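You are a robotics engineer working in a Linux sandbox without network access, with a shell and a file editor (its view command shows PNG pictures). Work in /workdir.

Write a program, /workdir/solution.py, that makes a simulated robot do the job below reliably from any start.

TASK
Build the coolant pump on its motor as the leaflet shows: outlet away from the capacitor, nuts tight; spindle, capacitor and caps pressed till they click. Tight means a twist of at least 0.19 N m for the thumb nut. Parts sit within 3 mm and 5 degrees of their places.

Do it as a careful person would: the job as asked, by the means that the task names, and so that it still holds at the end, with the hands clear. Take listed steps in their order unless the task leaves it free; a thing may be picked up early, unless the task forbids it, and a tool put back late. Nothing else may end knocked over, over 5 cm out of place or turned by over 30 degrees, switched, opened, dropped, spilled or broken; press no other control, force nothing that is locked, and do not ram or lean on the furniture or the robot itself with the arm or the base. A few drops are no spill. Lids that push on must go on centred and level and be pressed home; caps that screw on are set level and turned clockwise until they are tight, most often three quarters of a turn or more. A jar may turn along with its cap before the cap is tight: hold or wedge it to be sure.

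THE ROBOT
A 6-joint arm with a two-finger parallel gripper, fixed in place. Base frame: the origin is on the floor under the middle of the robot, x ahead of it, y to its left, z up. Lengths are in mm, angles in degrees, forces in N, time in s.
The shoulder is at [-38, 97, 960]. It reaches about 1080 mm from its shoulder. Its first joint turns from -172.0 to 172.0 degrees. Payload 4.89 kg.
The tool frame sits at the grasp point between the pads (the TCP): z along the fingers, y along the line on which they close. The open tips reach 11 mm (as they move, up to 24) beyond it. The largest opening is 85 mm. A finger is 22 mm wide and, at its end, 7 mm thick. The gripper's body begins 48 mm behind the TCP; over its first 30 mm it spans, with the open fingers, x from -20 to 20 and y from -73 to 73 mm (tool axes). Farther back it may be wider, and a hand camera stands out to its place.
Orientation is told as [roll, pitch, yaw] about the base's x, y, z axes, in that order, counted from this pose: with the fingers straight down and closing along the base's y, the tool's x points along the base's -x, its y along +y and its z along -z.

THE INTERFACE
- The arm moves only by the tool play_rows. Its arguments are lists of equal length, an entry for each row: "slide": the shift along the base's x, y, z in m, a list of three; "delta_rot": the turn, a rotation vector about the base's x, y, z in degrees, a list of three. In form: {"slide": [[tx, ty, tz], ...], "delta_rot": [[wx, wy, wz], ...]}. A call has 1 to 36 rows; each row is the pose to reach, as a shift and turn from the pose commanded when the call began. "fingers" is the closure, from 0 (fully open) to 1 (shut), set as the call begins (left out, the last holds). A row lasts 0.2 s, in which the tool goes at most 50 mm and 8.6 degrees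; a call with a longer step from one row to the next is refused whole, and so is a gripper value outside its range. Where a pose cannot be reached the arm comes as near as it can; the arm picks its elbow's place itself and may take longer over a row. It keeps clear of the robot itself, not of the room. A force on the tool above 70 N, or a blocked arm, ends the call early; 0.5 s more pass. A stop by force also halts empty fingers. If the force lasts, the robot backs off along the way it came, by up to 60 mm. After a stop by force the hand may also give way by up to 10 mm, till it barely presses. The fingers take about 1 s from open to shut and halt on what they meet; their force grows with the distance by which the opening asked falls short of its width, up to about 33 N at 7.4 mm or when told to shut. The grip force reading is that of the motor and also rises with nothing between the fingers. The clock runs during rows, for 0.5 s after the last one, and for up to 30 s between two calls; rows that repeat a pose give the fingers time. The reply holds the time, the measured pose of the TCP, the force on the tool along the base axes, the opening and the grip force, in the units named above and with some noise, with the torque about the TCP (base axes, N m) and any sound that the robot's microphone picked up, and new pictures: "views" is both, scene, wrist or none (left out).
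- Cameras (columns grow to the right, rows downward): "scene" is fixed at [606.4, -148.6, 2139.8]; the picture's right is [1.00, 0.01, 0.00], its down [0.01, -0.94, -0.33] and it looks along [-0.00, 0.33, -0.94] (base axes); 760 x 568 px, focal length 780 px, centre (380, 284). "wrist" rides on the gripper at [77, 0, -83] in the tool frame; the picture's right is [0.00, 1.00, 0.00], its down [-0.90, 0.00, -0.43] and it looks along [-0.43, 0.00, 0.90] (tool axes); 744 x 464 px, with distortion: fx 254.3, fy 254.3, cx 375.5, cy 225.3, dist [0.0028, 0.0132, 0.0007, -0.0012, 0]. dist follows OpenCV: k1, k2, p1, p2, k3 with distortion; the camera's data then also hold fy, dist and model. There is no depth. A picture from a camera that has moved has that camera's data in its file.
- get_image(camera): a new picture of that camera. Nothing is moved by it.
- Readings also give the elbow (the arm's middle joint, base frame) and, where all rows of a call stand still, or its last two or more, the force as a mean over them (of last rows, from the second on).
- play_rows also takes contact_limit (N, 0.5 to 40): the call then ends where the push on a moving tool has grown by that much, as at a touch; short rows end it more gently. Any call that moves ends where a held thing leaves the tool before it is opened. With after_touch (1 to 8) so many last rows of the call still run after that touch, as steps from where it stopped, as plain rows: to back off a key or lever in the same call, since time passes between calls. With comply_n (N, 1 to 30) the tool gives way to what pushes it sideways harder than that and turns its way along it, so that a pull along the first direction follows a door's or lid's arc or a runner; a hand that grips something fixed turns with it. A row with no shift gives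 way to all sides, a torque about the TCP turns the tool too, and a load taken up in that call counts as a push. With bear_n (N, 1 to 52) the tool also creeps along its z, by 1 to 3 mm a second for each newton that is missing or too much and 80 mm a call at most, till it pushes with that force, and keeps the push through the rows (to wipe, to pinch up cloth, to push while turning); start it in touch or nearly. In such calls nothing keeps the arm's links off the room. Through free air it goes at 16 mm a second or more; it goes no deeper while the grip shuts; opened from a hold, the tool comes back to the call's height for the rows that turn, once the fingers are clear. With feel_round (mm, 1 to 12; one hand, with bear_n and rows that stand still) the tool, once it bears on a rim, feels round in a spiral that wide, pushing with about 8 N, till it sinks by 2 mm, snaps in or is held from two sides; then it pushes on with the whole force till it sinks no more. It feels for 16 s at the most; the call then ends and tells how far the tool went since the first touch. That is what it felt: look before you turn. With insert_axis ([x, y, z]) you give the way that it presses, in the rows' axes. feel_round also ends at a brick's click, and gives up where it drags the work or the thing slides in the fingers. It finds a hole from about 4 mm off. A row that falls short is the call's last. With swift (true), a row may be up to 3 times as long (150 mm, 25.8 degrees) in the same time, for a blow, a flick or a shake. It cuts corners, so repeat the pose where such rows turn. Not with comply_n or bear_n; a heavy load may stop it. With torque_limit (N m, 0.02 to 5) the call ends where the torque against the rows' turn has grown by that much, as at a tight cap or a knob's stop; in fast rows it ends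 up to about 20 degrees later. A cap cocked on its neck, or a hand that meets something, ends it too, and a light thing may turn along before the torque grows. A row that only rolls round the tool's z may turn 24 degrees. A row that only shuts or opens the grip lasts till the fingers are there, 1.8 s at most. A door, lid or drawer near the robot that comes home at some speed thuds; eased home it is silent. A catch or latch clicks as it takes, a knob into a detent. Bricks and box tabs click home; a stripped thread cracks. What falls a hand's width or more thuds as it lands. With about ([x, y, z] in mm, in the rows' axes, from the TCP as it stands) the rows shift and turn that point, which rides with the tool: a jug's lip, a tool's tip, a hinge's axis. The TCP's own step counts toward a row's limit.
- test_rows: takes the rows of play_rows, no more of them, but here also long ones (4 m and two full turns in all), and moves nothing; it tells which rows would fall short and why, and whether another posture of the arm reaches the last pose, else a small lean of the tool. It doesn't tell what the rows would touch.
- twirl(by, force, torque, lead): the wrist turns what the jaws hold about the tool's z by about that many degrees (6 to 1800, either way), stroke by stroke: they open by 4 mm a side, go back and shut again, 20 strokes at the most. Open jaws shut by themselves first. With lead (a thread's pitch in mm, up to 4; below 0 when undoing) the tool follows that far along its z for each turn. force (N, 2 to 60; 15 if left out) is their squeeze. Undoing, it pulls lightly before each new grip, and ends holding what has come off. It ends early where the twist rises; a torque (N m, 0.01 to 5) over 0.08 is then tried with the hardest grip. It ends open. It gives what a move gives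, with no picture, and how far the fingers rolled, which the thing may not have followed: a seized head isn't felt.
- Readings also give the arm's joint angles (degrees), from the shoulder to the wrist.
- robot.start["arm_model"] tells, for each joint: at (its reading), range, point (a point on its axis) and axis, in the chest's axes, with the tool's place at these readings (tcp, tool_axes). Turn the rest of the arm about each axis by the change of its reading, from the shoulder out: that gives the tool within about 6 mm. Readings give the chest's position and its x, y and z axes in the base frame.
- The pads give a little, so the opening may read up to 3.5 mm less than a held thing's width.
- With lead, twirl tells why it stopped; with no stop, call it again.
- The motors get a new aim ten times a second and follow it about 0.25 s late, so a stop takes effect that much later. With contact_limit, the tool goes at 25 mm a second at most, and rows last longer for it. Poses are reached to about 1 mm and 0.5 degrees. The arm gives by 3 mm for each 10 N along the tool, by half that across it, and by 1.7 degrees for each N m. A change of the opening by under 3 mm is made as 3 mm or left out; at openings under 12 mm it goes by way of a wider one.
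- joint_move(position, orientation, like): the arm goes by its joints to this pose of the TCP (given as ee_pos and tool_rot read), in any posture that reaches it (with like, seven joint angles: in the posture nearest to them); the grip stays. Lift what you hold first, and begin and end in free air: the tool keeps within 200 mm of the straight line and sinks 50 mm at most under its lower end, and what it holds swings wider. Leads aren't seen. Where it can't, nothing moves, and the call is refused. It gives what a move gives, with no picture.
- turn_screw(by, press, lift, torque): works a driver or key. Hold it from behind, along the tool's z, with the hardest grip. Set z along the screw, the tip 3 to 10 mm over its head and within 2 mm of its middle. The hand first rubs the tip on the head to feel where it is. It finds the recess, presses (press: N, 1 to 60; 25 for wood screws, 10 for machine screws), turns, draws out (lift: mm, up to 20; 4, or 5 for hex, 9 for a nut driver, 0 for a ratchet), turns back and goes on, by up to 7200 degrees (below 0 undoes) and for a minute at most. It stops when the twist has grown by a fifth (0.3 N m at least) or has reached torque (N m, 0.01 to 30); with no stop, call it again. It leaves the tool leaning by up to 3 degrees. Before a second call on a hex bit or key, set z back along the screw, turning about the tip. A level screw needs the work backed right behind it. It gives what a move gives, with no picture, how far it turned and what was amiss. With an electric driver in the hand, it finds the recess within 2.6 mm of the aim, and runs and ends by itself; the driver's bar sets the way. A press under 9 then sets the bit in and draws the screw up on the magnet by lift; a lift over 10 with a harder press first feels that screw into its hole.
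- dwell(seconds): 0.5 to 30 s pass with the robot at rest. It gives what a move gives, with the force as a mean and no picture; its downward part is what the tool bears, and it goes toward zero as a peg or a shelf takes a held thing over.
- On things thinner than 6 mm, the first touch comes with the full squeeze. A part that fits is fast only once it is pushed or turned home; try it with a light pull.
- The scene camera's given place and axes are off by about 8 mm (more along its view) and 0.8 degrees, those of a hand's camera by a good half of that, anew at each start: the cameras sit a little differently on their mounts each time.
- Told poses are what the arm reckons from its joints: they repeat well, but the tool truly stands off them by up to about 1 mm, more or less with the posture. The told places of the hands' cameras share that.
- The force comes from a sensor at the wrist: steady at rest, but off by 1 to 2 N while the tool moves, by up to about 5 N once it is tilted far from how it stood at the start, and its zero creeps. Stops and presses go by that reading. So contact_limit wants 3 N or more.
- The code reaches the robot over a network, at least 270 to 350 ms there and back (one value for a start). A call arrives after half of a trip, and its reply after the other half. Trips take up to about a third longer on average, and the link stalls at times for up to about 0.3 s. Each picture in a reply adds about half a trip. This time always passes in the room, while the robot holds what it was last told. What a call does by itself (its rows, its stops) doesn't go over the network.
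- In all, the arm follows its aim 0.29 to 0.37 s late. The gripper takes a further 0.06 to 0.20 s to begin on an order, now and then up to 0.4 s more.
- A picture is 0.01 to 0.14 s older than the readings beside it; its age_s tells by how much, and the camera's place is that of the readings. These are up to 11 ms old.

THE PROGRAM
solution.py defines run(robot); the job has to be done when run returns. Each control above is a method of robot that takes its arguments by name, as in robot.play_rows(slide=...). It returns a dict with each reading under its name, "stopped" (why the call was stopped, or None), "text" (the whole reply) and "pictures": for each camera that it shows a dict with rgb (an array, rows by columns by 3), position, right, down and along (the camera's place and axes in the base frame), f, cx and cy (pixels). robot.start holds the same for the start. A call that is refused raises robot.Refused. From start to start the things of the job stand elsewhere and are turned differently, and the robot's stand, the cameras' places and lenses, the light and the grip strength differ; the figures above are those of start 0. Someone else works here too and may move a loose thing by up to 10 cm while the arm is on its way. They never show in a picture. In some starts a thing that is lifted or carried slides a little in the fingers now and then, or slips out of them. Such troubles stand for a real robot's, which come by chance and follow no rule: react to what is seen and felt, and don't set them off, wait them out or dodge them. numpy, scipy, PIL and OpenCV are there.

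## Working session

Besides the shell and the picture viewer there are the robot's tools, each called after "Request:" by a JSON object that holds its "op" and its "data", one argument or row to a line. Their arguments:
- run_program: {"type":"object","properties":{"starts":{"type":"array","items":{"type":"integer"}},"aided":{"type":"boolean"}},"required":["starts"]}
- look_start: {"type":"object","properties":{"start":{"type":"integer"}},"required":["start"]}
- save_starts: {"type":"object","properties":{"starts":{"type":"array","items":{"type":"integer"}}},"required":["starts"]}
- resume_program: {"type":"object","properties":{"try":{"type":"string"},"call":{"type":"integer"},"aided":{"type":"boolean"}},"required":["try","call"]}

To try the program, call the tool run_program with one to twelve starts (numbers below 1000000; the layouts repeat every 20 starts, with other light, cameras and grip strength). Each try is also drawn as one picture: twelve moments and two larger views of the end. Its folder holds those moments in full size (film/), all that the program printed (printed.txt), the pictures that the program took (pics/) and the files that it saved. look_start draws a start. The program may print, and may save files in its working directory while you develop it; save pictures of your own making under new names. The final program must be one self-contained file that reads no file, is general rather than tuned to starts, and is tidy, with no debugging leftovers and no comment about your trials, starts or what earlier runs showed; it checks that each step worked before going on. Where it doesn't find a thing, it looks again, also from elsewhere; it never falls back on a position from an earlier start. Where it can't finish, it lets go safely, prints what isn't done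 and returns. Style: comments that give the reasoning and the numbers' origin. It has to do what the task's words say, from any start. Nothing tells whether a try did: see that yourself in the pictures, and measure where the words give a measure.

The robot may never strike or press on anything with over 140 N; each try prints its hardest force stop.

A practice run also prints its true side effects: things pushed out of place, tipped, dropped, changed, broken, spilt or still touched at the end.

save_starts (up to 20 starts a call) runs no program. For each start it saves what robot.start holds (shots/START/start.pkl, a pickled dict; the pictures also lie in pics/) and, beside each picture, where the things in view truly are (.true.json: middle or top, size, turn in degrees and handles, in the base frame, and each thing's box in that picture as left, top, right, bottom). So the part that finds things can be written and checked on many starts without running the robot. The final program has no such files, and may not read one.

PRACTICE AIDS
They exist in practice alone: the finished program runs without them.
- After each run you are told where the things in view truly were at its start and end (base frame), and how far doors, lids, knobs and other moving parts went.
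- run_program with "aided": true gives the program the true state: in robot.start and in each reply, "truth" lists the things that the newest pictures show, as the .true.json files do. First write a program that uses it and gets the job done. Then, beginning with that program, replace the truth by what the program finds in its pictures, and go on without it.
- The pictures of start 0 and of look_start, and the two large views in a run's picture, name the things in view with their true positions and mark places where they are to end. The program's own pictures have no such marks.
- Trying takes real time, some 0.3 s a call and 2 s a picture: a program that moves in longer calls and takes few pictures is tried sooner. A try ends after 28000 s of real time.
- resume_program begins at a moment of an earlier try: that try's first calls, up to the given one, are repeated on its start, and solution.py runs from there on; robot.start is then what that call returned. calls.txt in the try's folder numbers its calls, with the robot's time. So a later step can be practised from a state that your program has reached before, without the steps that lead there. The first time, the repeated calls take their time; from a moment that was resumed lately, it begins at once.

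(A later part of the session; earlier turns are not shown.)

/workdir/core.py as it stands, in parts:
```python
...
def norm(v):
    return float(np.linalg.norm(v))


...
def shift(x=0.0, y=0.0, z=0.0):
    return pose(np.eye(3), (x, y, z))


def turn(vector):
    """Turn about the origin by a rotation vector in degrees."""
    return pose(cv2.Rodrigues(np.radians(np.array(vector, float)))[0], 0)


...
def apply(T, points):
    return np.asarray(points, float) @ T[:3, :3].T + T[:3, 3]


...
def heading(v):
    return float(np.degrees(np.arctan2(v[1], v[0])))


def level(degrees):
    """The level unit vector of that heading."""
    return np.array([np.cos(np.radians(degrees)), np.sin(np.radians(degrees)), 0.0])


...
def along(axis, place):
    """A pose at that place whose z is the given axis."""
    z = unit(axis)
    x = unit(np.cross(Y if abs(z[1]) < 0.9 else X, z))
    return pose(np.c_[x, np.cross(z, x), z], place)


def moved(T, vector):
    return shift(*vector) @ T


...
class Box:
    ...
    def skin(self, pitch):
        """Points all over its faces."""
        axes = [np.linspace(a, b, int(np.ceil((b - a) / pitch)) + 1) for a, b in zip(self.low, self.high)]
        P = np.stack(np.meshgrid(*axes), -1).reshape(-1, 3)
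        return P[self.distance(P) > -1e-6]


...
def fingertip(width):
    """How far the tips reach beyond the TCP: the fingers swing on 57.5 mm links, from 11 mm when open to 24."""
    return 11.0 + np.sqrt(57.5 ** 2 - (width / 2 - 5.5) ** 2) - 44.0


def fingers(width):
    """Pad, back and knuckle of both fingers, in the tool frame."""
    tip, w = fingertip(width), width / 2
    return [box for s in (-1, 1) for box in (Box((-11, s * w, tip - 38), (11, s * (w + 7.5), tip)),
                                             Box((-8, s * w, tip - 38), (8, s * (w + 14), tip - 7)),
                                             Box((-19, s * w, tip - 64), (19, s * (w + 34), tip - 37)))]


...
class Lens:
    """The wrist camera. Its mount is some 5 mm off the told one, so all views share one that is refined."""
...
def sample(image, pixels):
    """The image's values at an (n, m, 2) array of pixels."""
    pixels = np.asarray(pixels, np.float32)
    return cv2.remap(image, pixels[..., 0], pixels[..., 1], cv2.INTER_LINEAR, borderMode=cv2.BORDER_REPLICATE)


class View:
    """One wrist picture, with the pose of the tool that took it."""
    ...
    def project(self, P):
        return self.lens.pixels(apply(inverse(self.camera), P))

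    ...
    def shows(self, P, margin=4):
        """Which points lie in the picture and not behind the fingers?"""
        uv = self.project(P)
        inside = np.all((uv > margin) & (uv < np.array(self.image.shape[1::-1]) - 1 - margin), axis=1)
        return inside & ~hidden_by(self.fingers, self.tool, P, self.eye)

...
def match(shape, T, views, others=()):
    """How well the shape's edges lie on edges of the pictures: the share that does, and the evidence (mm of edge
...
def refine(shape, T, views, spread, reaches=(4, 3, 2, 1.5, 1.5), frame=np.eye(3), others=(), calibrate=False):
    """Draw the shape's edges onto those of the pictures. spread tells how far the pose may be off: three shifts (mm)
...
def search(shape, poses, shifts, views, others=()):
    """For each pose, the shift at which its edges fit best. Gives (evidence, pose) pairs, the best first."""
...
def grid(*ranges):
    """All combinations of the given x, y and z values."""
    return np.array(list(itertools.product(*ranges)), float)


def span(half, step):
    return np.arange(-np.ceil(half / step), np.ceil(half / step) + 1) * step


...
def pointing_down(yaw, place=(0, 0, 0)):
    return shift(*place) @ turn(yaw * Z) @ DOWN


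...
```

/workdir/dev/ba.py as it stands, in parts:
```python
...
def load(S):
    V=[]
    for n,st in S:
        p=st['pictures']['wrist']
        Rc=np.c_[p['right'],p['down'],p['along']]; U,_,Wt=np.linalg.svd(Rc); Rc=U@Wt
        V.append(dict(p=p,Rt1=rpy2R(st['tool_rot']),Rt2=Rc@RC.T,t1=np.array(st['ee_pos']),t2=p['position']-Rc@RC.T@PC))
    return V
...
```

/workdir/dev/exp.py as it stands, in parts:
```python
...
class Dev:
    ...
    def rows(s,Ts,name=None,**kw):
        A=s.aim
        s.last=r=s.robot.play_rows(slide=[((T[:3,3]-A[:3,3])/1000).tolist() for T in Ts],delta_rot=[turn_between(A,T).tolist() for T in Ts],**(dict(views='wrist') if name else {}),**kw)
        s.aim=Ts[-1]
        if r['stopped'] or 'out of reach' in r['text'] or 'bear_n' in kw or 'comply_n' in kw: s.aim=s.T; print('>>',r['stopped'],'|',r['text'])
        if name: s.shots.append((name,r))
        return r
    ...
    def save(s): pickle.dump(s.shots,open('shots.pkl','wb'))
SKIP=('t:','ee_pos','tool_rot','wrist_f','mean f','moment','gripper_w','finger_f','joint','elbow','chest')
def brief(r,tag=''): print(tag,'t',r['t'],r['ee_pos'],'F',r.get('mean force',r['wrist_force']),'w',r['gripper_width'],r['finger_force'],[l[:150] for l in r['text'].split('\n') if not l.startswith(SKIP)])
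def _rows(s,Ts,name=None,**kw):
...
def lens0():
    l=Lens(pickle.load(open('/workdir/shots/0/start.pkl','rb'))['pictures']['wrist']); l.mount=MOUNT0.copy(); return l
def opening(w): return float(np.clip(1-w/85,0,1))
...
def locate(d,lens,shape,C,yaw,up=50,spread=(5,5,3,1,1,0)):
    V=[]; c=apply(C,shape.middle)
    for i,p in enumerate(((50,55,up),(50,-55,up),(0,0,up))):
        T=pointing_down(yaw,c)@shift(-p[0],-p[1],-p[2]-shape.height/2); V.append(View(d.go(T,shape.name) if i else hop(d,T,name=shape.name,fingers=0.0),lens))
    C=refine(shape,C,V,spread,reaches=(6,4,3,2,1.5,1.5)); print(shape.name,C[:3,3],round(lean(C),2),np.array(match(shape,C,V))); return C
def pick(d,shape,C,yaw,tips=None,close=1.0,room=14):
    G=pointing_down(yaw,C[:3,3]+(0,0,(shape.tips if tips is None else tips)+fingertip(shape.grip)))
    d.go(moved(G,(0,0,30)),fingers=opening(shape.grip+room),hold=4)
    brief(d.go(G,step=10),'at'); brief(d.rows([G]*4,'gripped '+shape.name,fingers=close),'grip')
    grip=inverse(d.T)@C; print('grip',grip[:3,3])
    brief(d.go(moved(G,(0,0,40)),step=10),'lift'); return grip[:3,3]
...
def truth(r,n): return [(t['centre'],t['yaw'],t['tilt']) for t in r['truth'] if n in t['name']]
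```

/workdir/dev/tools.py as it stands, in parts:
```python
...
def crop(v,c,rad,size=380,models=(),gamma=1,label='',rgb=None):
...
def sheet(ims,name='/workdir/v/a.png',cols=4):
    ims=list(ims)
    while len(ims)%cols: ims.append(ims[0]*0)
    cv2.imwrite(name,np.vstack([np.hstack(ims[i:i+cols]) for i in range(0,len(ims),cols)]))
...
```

View /workdir/v/a.png

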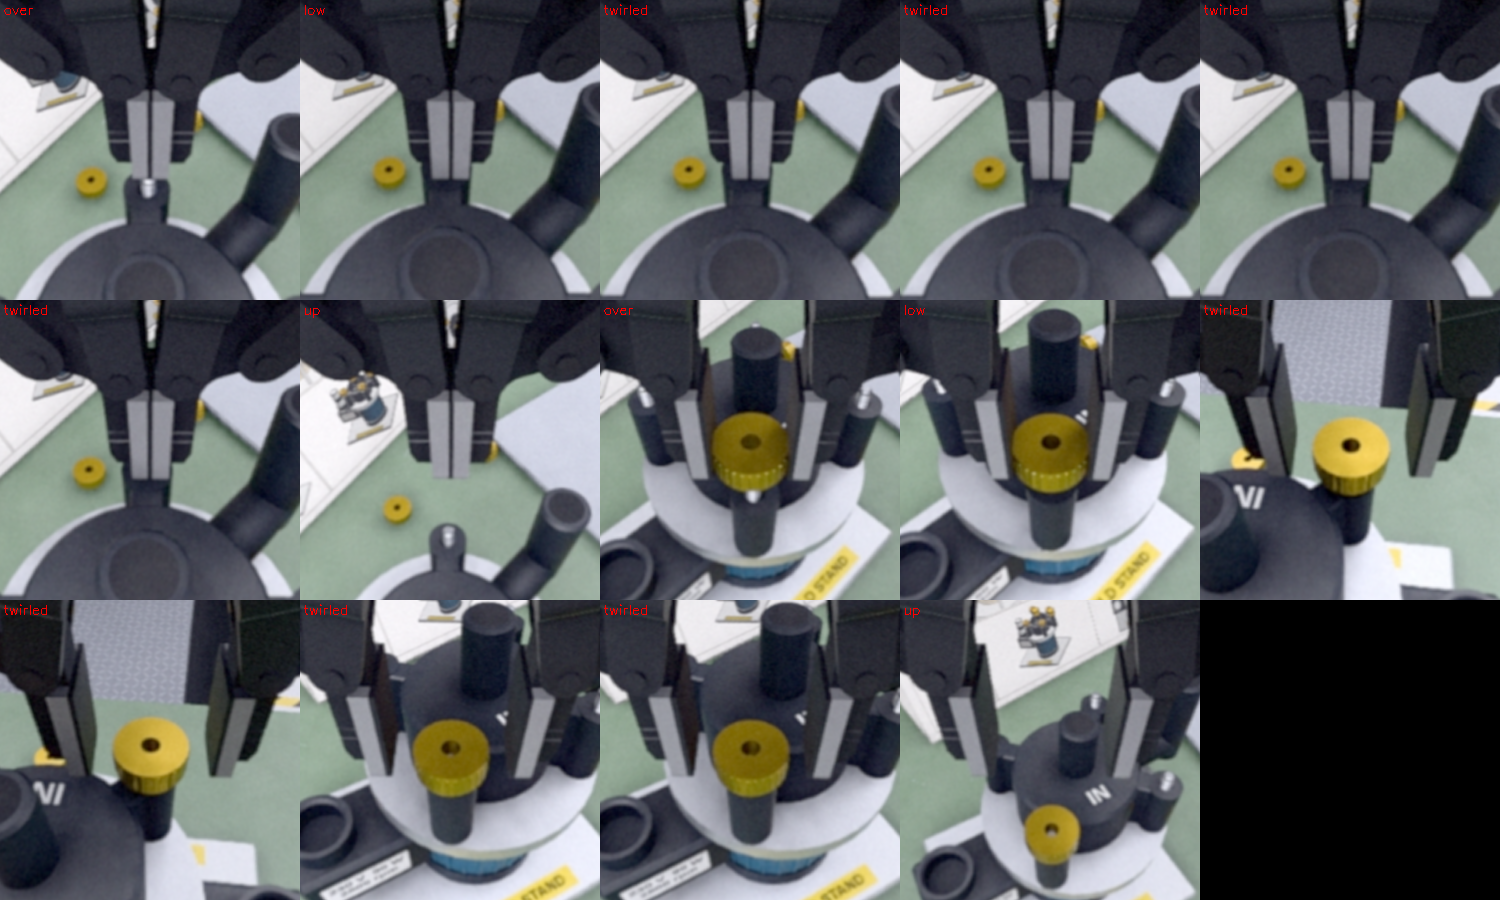

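```bash
cd /workdir
cat > solution.py <<'E'
import sys; sys.path.insert(0,'/workdir')
from dev.exp import *
def run(robot):
    d=Dev(robot); lens=lens0(); M=moved(M0,(-.5,0,0)); brief(d.last)
    s=apply(M,np.r_[STUDS[1],144]); G=pointing_down(15,s+(0,0,5+fingertip(25)))
    d.go(G,step=10); d.rows([G]*4,fingers=1.0); r=d.rows([G]*4); print(r['moment'],r['wrist_force'])
    for k in range(1,9):
        r=d.go(G@turn(0.3*k*Z),hold=3); print(k*.3,r['moment'],r['tool_rot'],r['stopped'],[l for l in r['text'].split('\n') if 'heard' in l])
        if abs(r['moment'][2])>.3: break
    d.rows([d.aim]*3,fingers=opening(38)); d.go(moved(d.aim,(0,0,70)))
    C=locate(d,lens,CAP,shift(605,236,740),20); g=pick(d,CAP,C,20,tips=4)
    P=pointing_down(45,M[:3,3]+(0,0,177-13.5))@shift(*-g)
    r=hop(d,moved(P,(0,0,22)),name='over'); print(d.err())
    for k in range(16,-14,-2):
        brief(d.go(moved(P,(0,0,k)),hold=3),k); print('   rest',d.T[:3,3]-P[:3,3])
        if d.last['wrist_force'][2]>30: break
    d.go(d.T,'pushed'); brief(d.rows([d.aim]*4,'released',fingers=opening(42)),'open'); print(truth(d.last,'cap'))
    brief(d.go(moved(P,(0,0,50)),'in'),'up')
    # capacitor: look at it
    C=along(level(-81),(193,552,752.4))@shift(0,0,-29)
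    c=np.array([193,552,752.4])
    for i,p in enumerate(((50,55,60),(50,-55,60),(0,0,60))):
        T=pointing_down(70,c)@shift(-p[0],-p[1],-p[2]); r=d.go(T,'capacitor') if i else hop(d,T,name='capacitor',fingers=0.0)
    print(truth(r,'capacitor'))
    d.save()
E
```

```text
(no output)
```

Request:
{"op": "resume_program", "data": {
  "try": "017_start0",
  "call": 198,
  "aided": true
}}

```text
start 0: the program ran to its end; ended at 709 s after 48 calls; force stops 0; side effects: none; picture: runs/018_start0/film.png
truly, at the start (base frame, mm): pump motor middle [582.0, 394.0, 816.0], turned -45.0 degrees; magnet can middle [450.0, 734.0, 760.0], turned -134.0 degrees; thrust washer middle [371.0, 475.0, 761.0], turned -38.0 degrees; magnet impeller middle [521.0, 524.0, 758.0], turned -145.0 degrees; thrust washer middle [323.0, 512.0, 761.0], turned -38.0 degrees; casing seal middle [371.0, 646.0, 762.0], turned -38.0 degrees; pump casing middle [927.0, 164.0, 787.0], turned 47.0 degrees; ceramic spindle middle [407.0, 522.0, 782.0], turned -38.0 degrees; thumb nut middle [804.0, 344.0, 752.0], turned -142.0 degrees; thumb nut middle [453.0, 264.0, 747.0], turned -2.0 degrees; thumb nut middle [694.0, 33.0, 747.0], turned -13.0 degrees; thumb nut middle [734.0, 430.0, 747.0], turned 30.0 degrees; port cap middle [818.0, 49.0, 754.0], turned -108.0 degrees; port cap middle [605.0, 236.0, 748.0], turned -39.0 degrees; motor capacitor middle [193.0, 552.0, 752.0], turned -81.0 degrees; parts board middle [369.0, 571.0, 761.0], turned -38.0 degrees
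truly, at the end (base frame, mm): pump motor middle [567.0, 433.0, 816.0], turned -41.0 degrees; pump casing middle [594.0, 411.0, 881.0], turned -41.0 degrees; thumb nut middle [811.0, 349.0, 753.0], turned -142.0 degrees; thumb nut middle [538.0, 250.0, 747.0], turned -7.0 degrees; thumb nut middle [694.0, 33.0, 747.0], turned -13.0 degrees; thumb nut middle [531.0, 418.0, 891.0], turned -142.0 degrees; port cap middle [818.0, 49.0, 754.0], turned -108.0 degrees; port cap middle [779.0, 350.0, 754.0], turned 33.0 degrees; motor capacitor middle [193.0, 552.0, 752.0], turned -81.0 degrees; parts board middle [369.0, 571.0, 761.0], turned -38.0 degrees
24] [-0.2, 0.0, 15.4] None []
0.6 [-0.34, 0.02, 0.22] [-0.2, 0.0, 15.2] None []
0.8999999999999999 [-0.02, 0.07, 0.25] [-0.3, 0.1, 14.5] None []
1.2 [-0.33, 0.01, 0.21] [-0.3, 0.1, 14.4] None []
1.5 [-0.38, 0.06, 0.21] [-0.3, 0.1, 14.2] None []
1.7999999999999998 [-0.32, -0.01, 0.2] [-0.2, 0.1, 14.0] None []
2.1 [-0.4, 0.0, 0.22] [-0.2, 0.1, 13.8] None []
2.4 [-0.39, 0.09, 0.25] [-0.1, 0.0, 13.2] None []
port cap [605.68 236.84 739.02] 0.76 [  0.79 182.61]
at t 656.0 [606.0, 237.0, 767.4] F [-1.22, 0.86, -0.09] w 41.6 0.0 []
grip t 658.4 [606.0, 237.0, 767.4] F [-1.41, 0.61, 0.24] w 28.0 32.9 []
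grip [ 0.36  0.01 28.38]
lift t 660.6 [606.0, 237.2, 806.8] F [-1.02, 0.3, -1.31] w 28.0 32.7 []
[ 0.86  0.16  0.33 -0.14 -0.    0.1 ]
16 t 668.2 [594.4, 382.8, 948.3] F [-0.66, 0.45, -0.56] w 28.0 32.3 []
   rest [ 0.96  0.16 16.33]
14 t 669.9 [594.4, 382.8, 946.1] F [-0.62, -0.25, -0.63] w 28.0 32.9 []
   rest [ 0.96  0.16 14.13]
12 t 671.7 [594.2, 383.0, 944.2] F [-0.64, 0.2, -0.14] w 28.0 32.2 []
   rest [ 0.76  0.36 12.23]
10 t 673.4 [594.2, 382.9, 942.2] F [-0.64, 0.11, 0.08] w 28.0 32.4 []
   rest [ 0.76  0.26 10.23]
8 t 675.1 [594.4, 382.9, 940.2] F [-0.66, 0.22, -0.11] w 28.0 33.3 []
   rest [0.96 0.26 8.23]
6 t 676.9 [594.3, 382.9, 938.0] F [-0.4, 0.3, -0.19] w 28.0 33.1 []
   rest [0.86 0.26 6.03]
4 t 678.6 [594.3, 382.9, 936.2] F [-0.32, 0.91, -0.1] w 28.0 33.0 []
   rest [0.86 0.26 4.23]
2 t 680.4 [594.4, 382.9, 934.1] F [-0.18, 1.0, 0.0] w 28.0 32.9 []
   rest [0.96 0.26 2.13]
0 t 682.1 [594.4, 383.0, 932.2] F [-0.42, 0.47, -0.92] w 28.0 33.0 []
   rest [0.96 0.36 0.23]
-2 t 683.9 [594.3, 382.9, 930.2] F [-0.71, 0.5, -0.32] w 28.0 32.5 []
   rest [ 0.86  0.26 -1.77]
-4 t 685.6 [594.3, 382.9, 928.1] F [-0.43, 0.12, -0.88] w 28.0 32.8 []
   rest [ 0.86  0.26 -3.87]
-6 t 687.4 [594.3, 382.9, 926.2] F [-0.36, 0.07, -0.89] w 28.0 33.0 []
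   rest [ 0.86  0.26 -5.77]
-8 t 689.1 [594.4, 383.0, 924.1] F [-0.58, 0.31, -1.0] w 28.0 32.6 []
   rest [ 0.96  0.36 -7.87]
-10 t 690.9 [594.4, 382.9, 921.9] F [-0.17, 0.4, -1.19] w 28.0 32.6 []
   rest [  0.96   0.26 -10.07]
-12 t 692.6 [594.4, 382.9, 920.2] F [-0.69, 0.55, -1.27] w 28.0 32.8 []
   rest [  0.96   0.26 -11.77]
open t 696.4 [595.4, 382.9, 920.3] F [-0.77, 0.22, -1.58] w 42.0 0.0 ['heard: thud']
[([818.0, 49.0, 754.0], -108.0, 33), ([779.0, 350.0, 754.0], 33.0, 90), ([193.0, 552.0, 752.0], -81.0, 90)]
up t 698.4 [594.2, 383.0, 981.8] F [-1.21, 0.1, -0.48] w 42.0 0.1 []
[([193.0, 552.0, 752.0], -81.0, 90)]
```

```bash
cd /workdir; cat runs/018_start0/printed.txt | cut -c1-140 | head -30; cat > t1.py <<'E'
from dev.tools import *
from dev.exp import *
S=pickle.load(open('runs/018_start0/shots.pkl','rb')); lens=lens0()
V=[View(r,lens) for n,r in S if n=='capacitor']; c=np.array([193,552,752.4])
poses=[along(level(a),c)@shift(0,0,-29) for a in range(0,360,10)]
import time; t=time.time()
res=search(CAPACITOR,poses,grid(span(12,1.5),span(12,1.5),[0]),V); print(time.time()-t)
for s,T in res[:4]:
    T=refine(CAPACITOR,T,V,(3,3,3,5,5,10)); print(s,T[:3,3],T[:3,2],heading(T[:3,2]),match(CAPACITOR,T,V))
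T=refine(CAPACITOR,res[0][1],V,(3,3,3,5,5,10))
ims=[crop(v,c,45,size=300,models=[(CAPACITOR.solids,T)]) for v in V]+[crop(v,c,45,size=300) for v in V[:2]]
ims+=[crop(View(r,lens),apply(M0,(0,0,170)),45,size=300,label=n) for n,r in S if n in('over','pushed','released','in')]
sheet(ims,cols=5)
E
python3 t1.py
```

```text
 t 615.4 [543.0, 381.7, 977.9] F [-0.86, 0.18, -0.87] w 36.4 0.0 []
[-0.29, 0.05, 0.13] [1.0, -1.9, 0.2]
0.3 [-0.13, 0.01, 0.24] [-0.2, 0.0, 15.4] None []
0.6 [-0.34, 0.02, 0.22] [-0.2, 0.0, 15.2] None []
0.8999999999999999 [-0.02, 0.07, 0.25] [-0.3, 0.1, 14.5] None []
1.2 [-0.33, 0.01, 0.21] [-0.3, 0.1, 14.4] None []
1.5 [-0.38, 0.06, 0.21] [-0.3, 0.1, 14.2] None []
1.7999999999999998 [-0.32, -0.01, 0.2] [-0.2, 0.1, 14.0] None []
2.1 [-0.4, 0.0, 0.22] [-0.2, 0.1, 13.8] None []
2.4 [-0.39, 0.09, 0.25] [-0.1, 0.0, 13.2] None []
port cap [605.68 236.84 739.02] 0.76 [  0.79 182.61]
at t 656.0 [606.0, 237.0, 767.4] F [-1.22, 0.86, -0.09] w 41.6 0.0 []
grip t 658.4 [606.0, 237.0, 767.4] F [-1.41, 0.61, 0.24] w 28.0 32.9 []
grip [ 0.36  0.01 28.38]
lift t 660.6 [606.0, 237.2, 806.8] F [-1.02, 0.3, -1.31] w 28.0 32.7 []
[ 0.86  0.16  0.33 -0.14 -0.    0.1 ]
16 t 668.2 [594.4, 382.8, 948.3] F [-0.66, 0.45, -0.56] w 28.0 32.3 []
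   rest [ 0.96  0.16 16.33]
14 t 669.9 [594.4, 382.8, 946.1] F [-0.62, -0.25, -0.63] w 28.0 32.9 []
   rest [ 0.96  0.16 14.13]
12 t 671.7 [594.2, 383.0, 944.2] F [-0.64, 0.2, -0.14] w 28.0 32.2 []
   rest [ 0.76  0.36 12.23]
10 t 673.4 [594.2, 382.9, 942.2] F [-0.64, 0.11, 0.08] w 28.0 32.4 []
   rest [ 0.76  0.26 10.23]
8 t 675.1 [594.4, 382.9, 940.2] F [-0.66, 0.22, -0.11] w 28.0 33.3 []
   rest [0.96 0.26 8.23]
6 t 676.9 [594.3, 382.9, 938.0] F [-0.4, 0.3, -0.19] w 28.0 33.1 []
   rest [0.86 0.26 6.03]
4 t 678.6 [594.3, 382.9, 936.2] F [-0.32, 0.91, -0.1] w 28.0 33.0 []
   rest [0.86 0.26 4.23]
0.3528108596801758
56.649019607843144 [202.31 524.91 751.19] [-0.33  0.94  0.02] 109.16852896561572 (0.5656251036495586, 144.77497505700444)
40.503921568627455 [183.35 579.7  752.44] [ 0.33 -0.95 -0.02] -70.96439263627676 (0.4876051819403302, 76.57678546792832)
5.664705882352941 [202.3  524.87 751.28] [-0.33  0.94  0.02] 109.12616427995594 (0.5645590208323941, 144.21004541034267)
2.164705882352937 [202.42 525.07 750.9 ] [-0.33  0.94  0.03] 109.48508048528913 (0.5633328226436735, 142.7712635535064)
```

View /workdir/v/a.png

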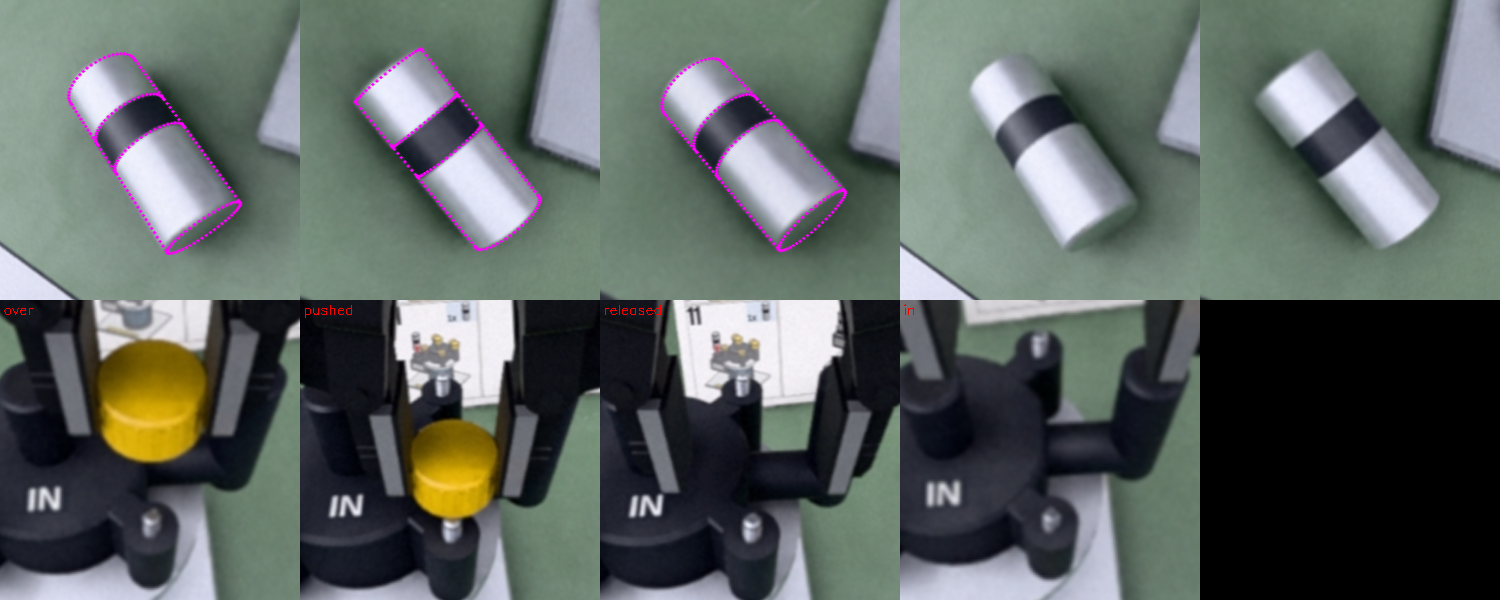

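```bash
cd /workdir
cat > solution.py <<'E'
import sys; sys.path.insert(0,'/workdir')
from dev.exp import *
def run(robot):
    d=Dev(robot); lens=lens0(); M=moved(M0,(-.5,0,0)); brief(d.last)
    s=apply(M,np.r_[STUDS[1],144]); G=pointing_down(15,s+(0,0,5+fingertip(25)))
    d.go(G,step=10); d.rows([G]*4,fingers=1.0); r=d.rows([G]*4); print(r['moment'],r['wrist_force'])
    for k in list(range(2,30,3))+list(range(30,160,10)):
        r=d.go(G@turn(k*Z),hold=3,**({'name':'x'} if k%30==0 else {})); print(k,r['moment'],r['tool_rot'],r['stopped'],[l for l in r['text'].split('\n') if 'heard' in l],truth(r,'nut')[-1:] if k%30==0 else '')
    d.save()
E
```

```text
(no output)
```

Request:
{"op": "resume_program", "data": {
  "try": "017_start0",
  "call": 198,
  "aided": true
}}

```text
start 0: the program ran to its end; ended at 666 s after 26 calls; force stops 0; side effects: mp nut4 is still touched; picture: runs/019_start0/film.png
truly, at the start (base frame, mm): pump motor middle [582.0, 394.0, 816.0], turned -45.0 degrees; magnet can middle [450.0, 734.0, 760.0], turned -134.0 degrees; thrust washer middle [371.0, 475.0, 761.0], turned -38.0 degrees; magnet impeller middle [521.0, 524.0, 758.0], turned -145.0 degrees; thrust washer middle [323.0, 512.0, 761.0], turned -38.0 degrees; casing seal middle [371.0, 646.0, 762.0], turned -38.0 degrees; pump casing middle [927.0, 164.0, 787.0], turned 47.0 degrees; ceramic spindle middle [407.0, 522.0, 782.0], turned -38.0 degrees; thumb nut middle [804.0, 344.0, 752.0], turned -142.0 degrees; thumb nut middle [453.0, 264.0, 747.0], turned -2.0 degrees; thumb nut middle [694.0, 33.0, 747.0], turned -13.0 degrees; thumb nut middle [734.0, 430.0, 747.0], turned 30.0 degrees; port cap middle [818.0, 49.0, 754.0], turned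 -108.0 degrees; port cap middle [605.0, 236.0, 748.0], turned -39.0 degrees; motor capacitor middle [193.0, 552.0, 752.0], turned -81.0 degrees; parts board middle [369.0, 571.0, 761.0], turned -38.0 degrees
truly, at the end (base frame, mm): pump motor middle [581.0, 394.0, 816.0], turned -45.0 degrees; pump casing middle [606.0, 369.0, 881.0], turned -45.0 degrees; thumb nut middle [804.0, 344.0, 752.0], turned -142.0 degrees; thumb nut middle [538.0, 250.0, 747.0], turned -7.0 degrees; thumb nut middle [694.0, 33.0, 747.0], turned -13.0 degrees; thumb nut middle [543.0, 382.0, 891.0], turned -149.0 degrees; port cap middle [818.0, 49.0, 754.0], turned -108.0 degrees; port cap middle [605.0, 236.0, 748.0], turned -39.0 degrees; motor capacitor middle [193.0, 552.0, 752.0], turned -81.0 degrees; parts board middle [369.0, 571.0, 761.0], turned -38.0 degrees; parts board middle [805.0, 188.0, 748.0], turned -53.0 degrees; leaflet middle [907.0, 512.0, 873.0], turned -35.0 degrees
 t 615.4 [543.0, 381.7, 977.9] F [-0.86, 0.18, -0.87] w 36.4 0.0 []
[-0.26, -0.08, 0.23] [0.7, 0.1, -0.3]
2 [0.02, -0.07, 0.23] [-0.1, 0.0, 13.8] None [] 
5 [-0.07, -0.17, 0.28] [-0.2, 0.0, 10.4] None [] 
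8 [0.05, -0.07, 0.13] [0.2, -0.1, 7.6] None [] 
11 [-0.15, -0.23, 0.19] [0.1, -0.2, 4.6] None [] 
14 [-0.19, 0.0, 0.14] [0.0, -0.3, 1.6] None [] 
17 [0.04, -0.15, 0.07] [-0.3, 0.1, -1.6] None [] 
20 [-0.08, -0.12, 0.06] [0.1, 0.0, -4.7] None [] 
23 [0.04, -0.06, 0.01] [-0.1, 0.0, -7.7] None [] 
26 [-0.11, -0.12, 0.16] [-0.2, -0.1, -10.7] None [] 
29 [-0.1, 0.02, 0.16] [0.1, -0.1, -13.4] None [] 
30 [-0.16, 0.09, 0.2] [0.0, -0.1, -14.6] None [] [([543.0, 382.0, 891.0], -147.0, 0)]
40 [-0.22, -0.04, 0.18] [0.0, -0.1, -24.5] None [] 
50 [-0.05, -0.08, 0.11] [0.0, 0.0, -34.7] None [] 
60 [-0.26, 0.18, 0.18] [0.0, 0.2, -44.4] None [] [([543.0, 382.0, 891.0], -147.0, 0)]
70 [-0.09, -0.09, 0.23] [0.1, 0.2, -54.5] None [] 
80 [0.13, -0.18, 0.02] [0.0, 0.2, -64.5] None [] 
90 [-0.07, 0.09, 0.2] [0.0, 0.2, -74.5] None [] [([543.0, 382.0, 891.0], -148.0, 0)]
100 [0.03, 0.1, 0.17] [0.0, 0.3, -84.5] None [] 
110 [0.02, -0.21, 0.06] [0.0, 0.0, -94.7] None [] 
120 [-0.09, -0.24, 0.23] [0.0, 0.1, -104.4] None [] [([543.0, 382.0, 891.0], -148.0, 0)]
130 [-0.04, -0.01, 0.23] [0.0, 0.1, -114.3] None [] 
140 [-0.01, -0.2, 0.06] [0.0, 0.1, -124.8] None [] 
150 [0.03, -0.05, 0.15] [0.1, 0.2, -134.5] None [] [([543.0, 382.0, 891.0], -149.0, 0)]
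```

```bash
cd /workdir
cat > t1.py <<'E'
from dev.tools import *
import glob
ims=[]
for f in sorted(glob.glob('runs/005_start2*/shots.pkl'))[:6]:
    S=pickle.load(open(f,'rb')); lens=Lens(S[0][1]['pictures']['wrist']); V=[View(r,lens) for n,r in S[1:]]
    x,y=np.meshgrid(np.arange(-150,1150,2.6),np.arange(1100,-200,-2.6)); P=np.stack([x,y,x*0+745],-1).reshape(-1,3)
    best=np.full(len(P),1e9); col=np.zeros((len(P),3))
    for v in V:
        ok=v.shows(P); d=np.linalg.norm(P-v.eye,axis=1); c=sample(v.image,v.project(P).reshape(*x.shape,2)).reshape(-1,3)
        m=ok&(d<best); best[m]=d[m]; col[m]=c[m]
    im=col.reshape(*x.shape,3)[:,:,::-1].astype('u1').copy(); cv2.putText(im,f[9:16],(3,14),0,.5,(0,0,255),1); ims.append(im)
sheet(ims,cols=3)
E
python3 t1.py
```

```text
(no output)
```

View /workdir/v/a.png

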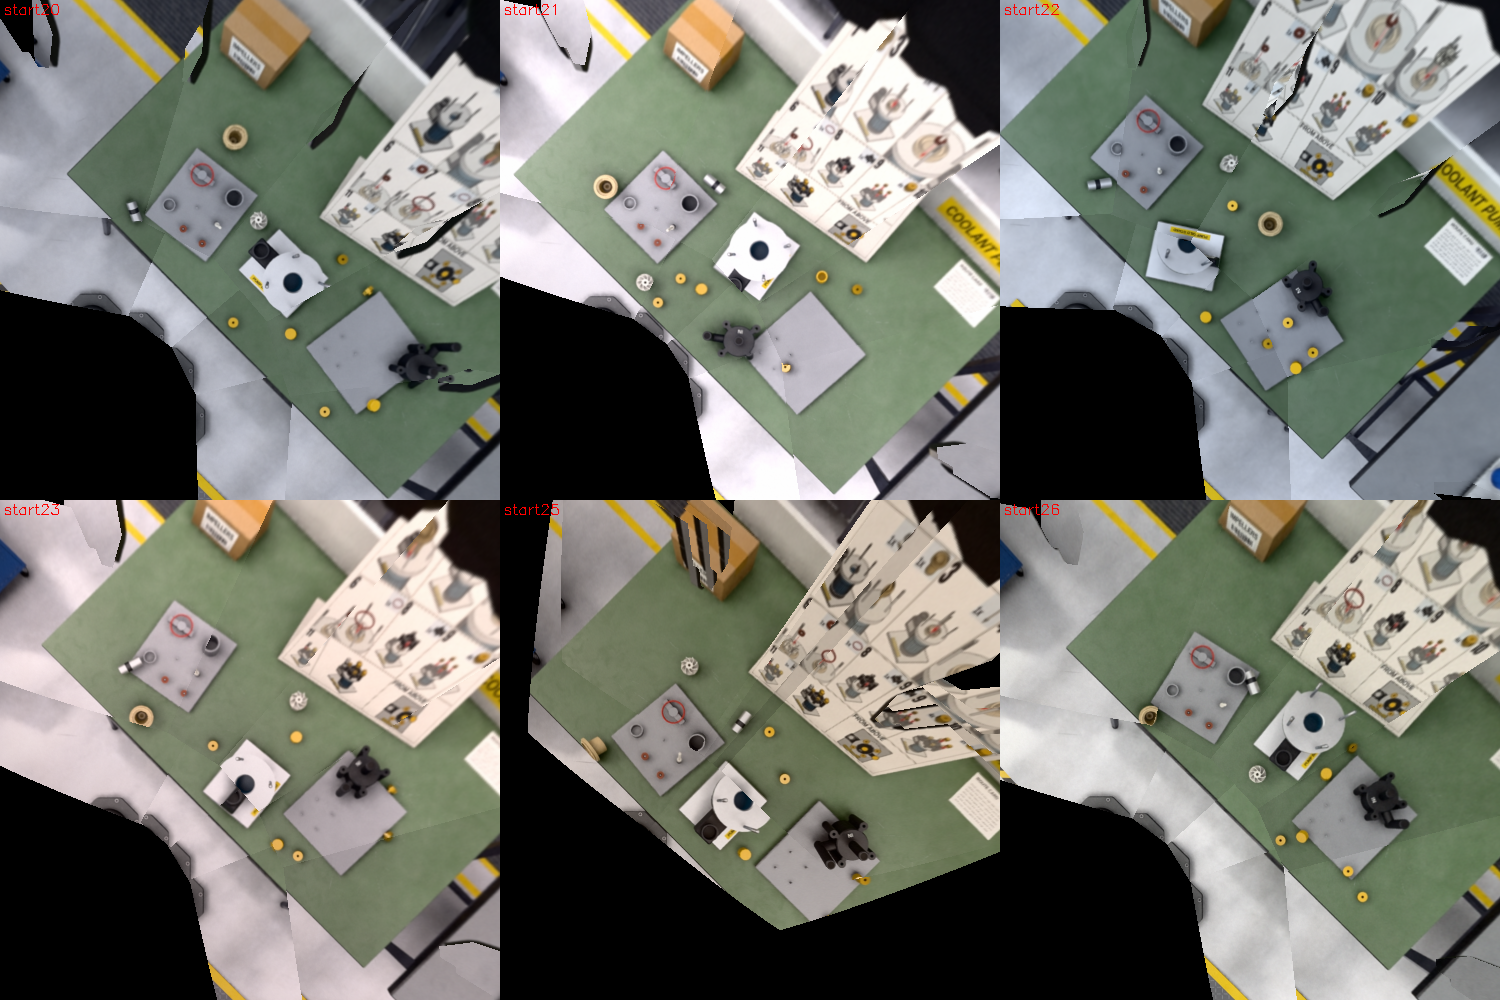

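```bash
cd /workdir; df -h /workdir | tail -1; du -sh runs; ls runs/018_start0/pics | head -4; cat runs/018_start0/pics/$(ls runs/018_start0/pics | grep json | head -1); cat > t1.py <<'E'
from dev.tools import *
import glob,json
# colour statistics
rows={}
for f in sorted(glob.glob('runs/005_start2*/shots.pkl')):
    n=int(f[14:16]); S=pickle.load(open(f,'rb')); lens=Lens(S[0][1]['pictures']['wrist']); V=[View(r,lens) for n_,r in S[1:]]
    px=np.vstack([v.image[200::4,::4].reshape(-1,3) for v in V])+2
    g=np.log(px[:,1]**2/px[:,0]/px[:,2]); h,e=np.histogram(g,np.arange(0.2,1.2,.02)); m=e[np.argmax(ndimage.gaussian_filter1d(h*1.,2))]+.01
    mat=np.median(px[np.abs(g-m)<.06],0); print(n,'mode',round(m,2),mat.round(),'per view',[int(np.median(v.image[200::4,::4,1][np.abs(np.log((v.image[200::4,::4,1]+2)**2/(v.image[200::4,::4,0]+2)/(v.image[200::4,::4,2]+2))-m)<.06])) for v in V])
    th=json.load(open(f'shots/{n}/pics/000_scene.true.json'))['things']
    for t in th:
        c=np.array(t['centre'])*1.
        if 'board' in t['name']: c=c+[30,-30,750-c[2]]
        v=min([v for v in V if v.shows(c[None])[0]],key=lambda v:norm(v.eye-c),default=None)
        if v is None: continue
        col=np.median(sample(v.image,v.project(c+grid(span(6,2),span(6,2),[0]))[None])[0],0)+2
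        l=np.log(col/mat); rows.setdefault(t['name'],[]).append((l[0]-l[1],l[2]-l[1],l[1]))
for k,r in rows.items(): r=np.array(r); print(k,len(r),'\n  R/G',np.percentile(r[:,0],[0,20,50,80,100]).round(2),' B/G',np.percentile(r[:,1],[0,20,50,80,100]).round(2),' G',np.percentile(r[:,2],[0,20,50,80,100]).round(2))
E
python3 t1.py
```

```text
/dev/vda        252G  2.2G   79G   3% /
578M	runs
254_wrist.json
254_wrist.png
271_wrist.json
271_wrist.png
{"position": [469.4, 359.5, 1060.6], "right": [-0.2646, 0.9643, 0.0102], "down": [0.8702, 0.2342, 0.4336], "along": [0.4157, 0.1236, -0.9011], "f": 254.3, "cx": 375.5, "cy": 225.3, "fy": 254.3, "dist": [0.0028, 0.0132, 0.0007, -0.0012, 0], "model": "radial", "age_s": 0.038}20 mode 0.43 [ 90. 110.  88.] per view [107, 106, 119, 102, 104, 110, 116, 108, 110]
21 mode 0.35 [132. 151. 122.] per view [157, 151, 140, 150, 157, 151, 152, 146, 149]
22 mode 0.47 [ 85. 109.  88.] per view [100, 103, 112, 106, 118, 100, 111, 106, 114]
23 mode 0.35 [126. 139. 107.] per view [129, 137, 139, 136, 145, 136, 140, 135, 127]
25 mode 0.43 [103. 115.  83.] per view [116, 115, 114, 111, 111, 116, 110, 99, 116]
26 mode 0.47 [102. 122.  91.] per view [123, 130, 119, 123, 115, 112, 120, 110, 123]
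27 mode 0.47 [ 90. 101.  71.] per view [101, 96, 97, 108, 93, 104, 100, 103, 108]
28 mode 0.47 [103. 116.  82.] per view [112, 117, 116, 114, 108, 111, 113, 114, 114]
29 mode 0.45 [ 98. 118.  91.] per view [121, 111, 110, 131, 122, 115, 123, 112, 121]
pump motor 9 
  R/G [-0.75  0.06  0.16  0.18  0.19]  B/G [0.27 0.27 0.32 0.42 0.65]  G [-1.22 -0.45  0.42  0.49  0.67]
magnet can 9 
  R/G [0.29 0.32 0.4  0.43 0.44]  B/G [-0.38 -0.36 -0.18 -0.04  0.01]  G [-0.86 -0.76 -0.69 -0.23  0.45]
thrust washer 18 
  R/G [0.45 0.56 0.68 0.71 0.74]  B/G [-0.05  0.04  0.09  0.13  0.17]  G [-0.51 -0.47 -0.39 -0.3  -0.18]
magnet impeller 9 
  R/G [0.16 0.18 0.19 0.21 0.22]  B/G [0.2  0.21 0.22 0.24 0.25]  G [0.2  0.29 0.44 0.52 0.66]
casing seal 9 
  R/G [0.15 0.16 0.17 0.18 0.19]  B/G [0.27 0.28 0.3  0.32 0.34]  G [0.26 0.27 0.32 0.35 0.39]
pump casing 9 
  R/G [0.13 0.17 0.21 0.25 0.33]  B/G [0.24 0.28 0.31 0.34 0.42]  G [-1.29 -1.19 -1.07 -0.89 -0.71]
ceramic spindle 9 
  R/G [0.16 0.17 0.19 0.2  0.22]  B/G [0.22 0.23 0.24 0.27 0.31]  G [0.14 0.2  0.35 0.43 0.5 ]
thumb nut 35 
  R/G [0.27 0.35 0.39 0.42 0.47]  B/G [-2.09 -1.43 -0.76 -0.38 -0.17]  G [-0.33  0.03  0.38  0.46  0.58]
port cap 17 
  R/G [0.36 0.38 0.4  0.42 0.45]  B/G [-1.44 -1.39 -0.91 -0.57 -0.45]  G [-0.33  0.35  0.46  0.49  0.55]
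motor capacitor 9 
  R/G [0.15 0.15 0.17 0.17 0.18]  B/G [0.26 0.27 0.28 0.33 0.41]  G [-0.78 -0.57 -0.48 -0.03  0.48]
parts board 7 
  R/G [0.15 0.16 0.17 0.18 0.2 ]  B/G [0.28 0.28 0.31 0.32 0.33]  G [0.15 0.19 0.25 0.26 0.28]
leaflet 1 
  R/G [0.14 0.14 0.14 0.14 0.14]  B/G [0.19 0.19 0.19 0.19 0.19]  G [0.53 0.53 0.53 0.53 0.53]
```

```bash
cd /workdir; cat > t1.py <<'E'
from dev.tools import *
from dev.exp import *
lens=lens0(); ims=[]
S=pickle.load(open('runs/016_start0/shots.pkl','rb'))+pickle.load(open('runs/018_start0/shots.pkl','rb'))
seen=set()
for n,r in S:
    w=round(r['gripper_width']/12)
    if w in seen: continue
    seen.add(w); v=View(r,lens); im=(255*(v.image[:,:,::-1]/255)**.6).astype('u1').copy()
    for b in fingers(r['gripper_width'])+[Box((-20,-73,-110),(20,73,-48))]:
        cv2.polylines(im,[cv2.convexHull(v.project(apply(v.tool,b.skin(8))).astype('i4'))],True,(255,0,255),1)
    cv2.putText(im,str(r['gripper_width']),(3,14),0,.5,(0,0,255),1); ims.append(im)
sheet(ims[:4],cols=2)
E
python3 t1.py
```

```text
(no output)
```

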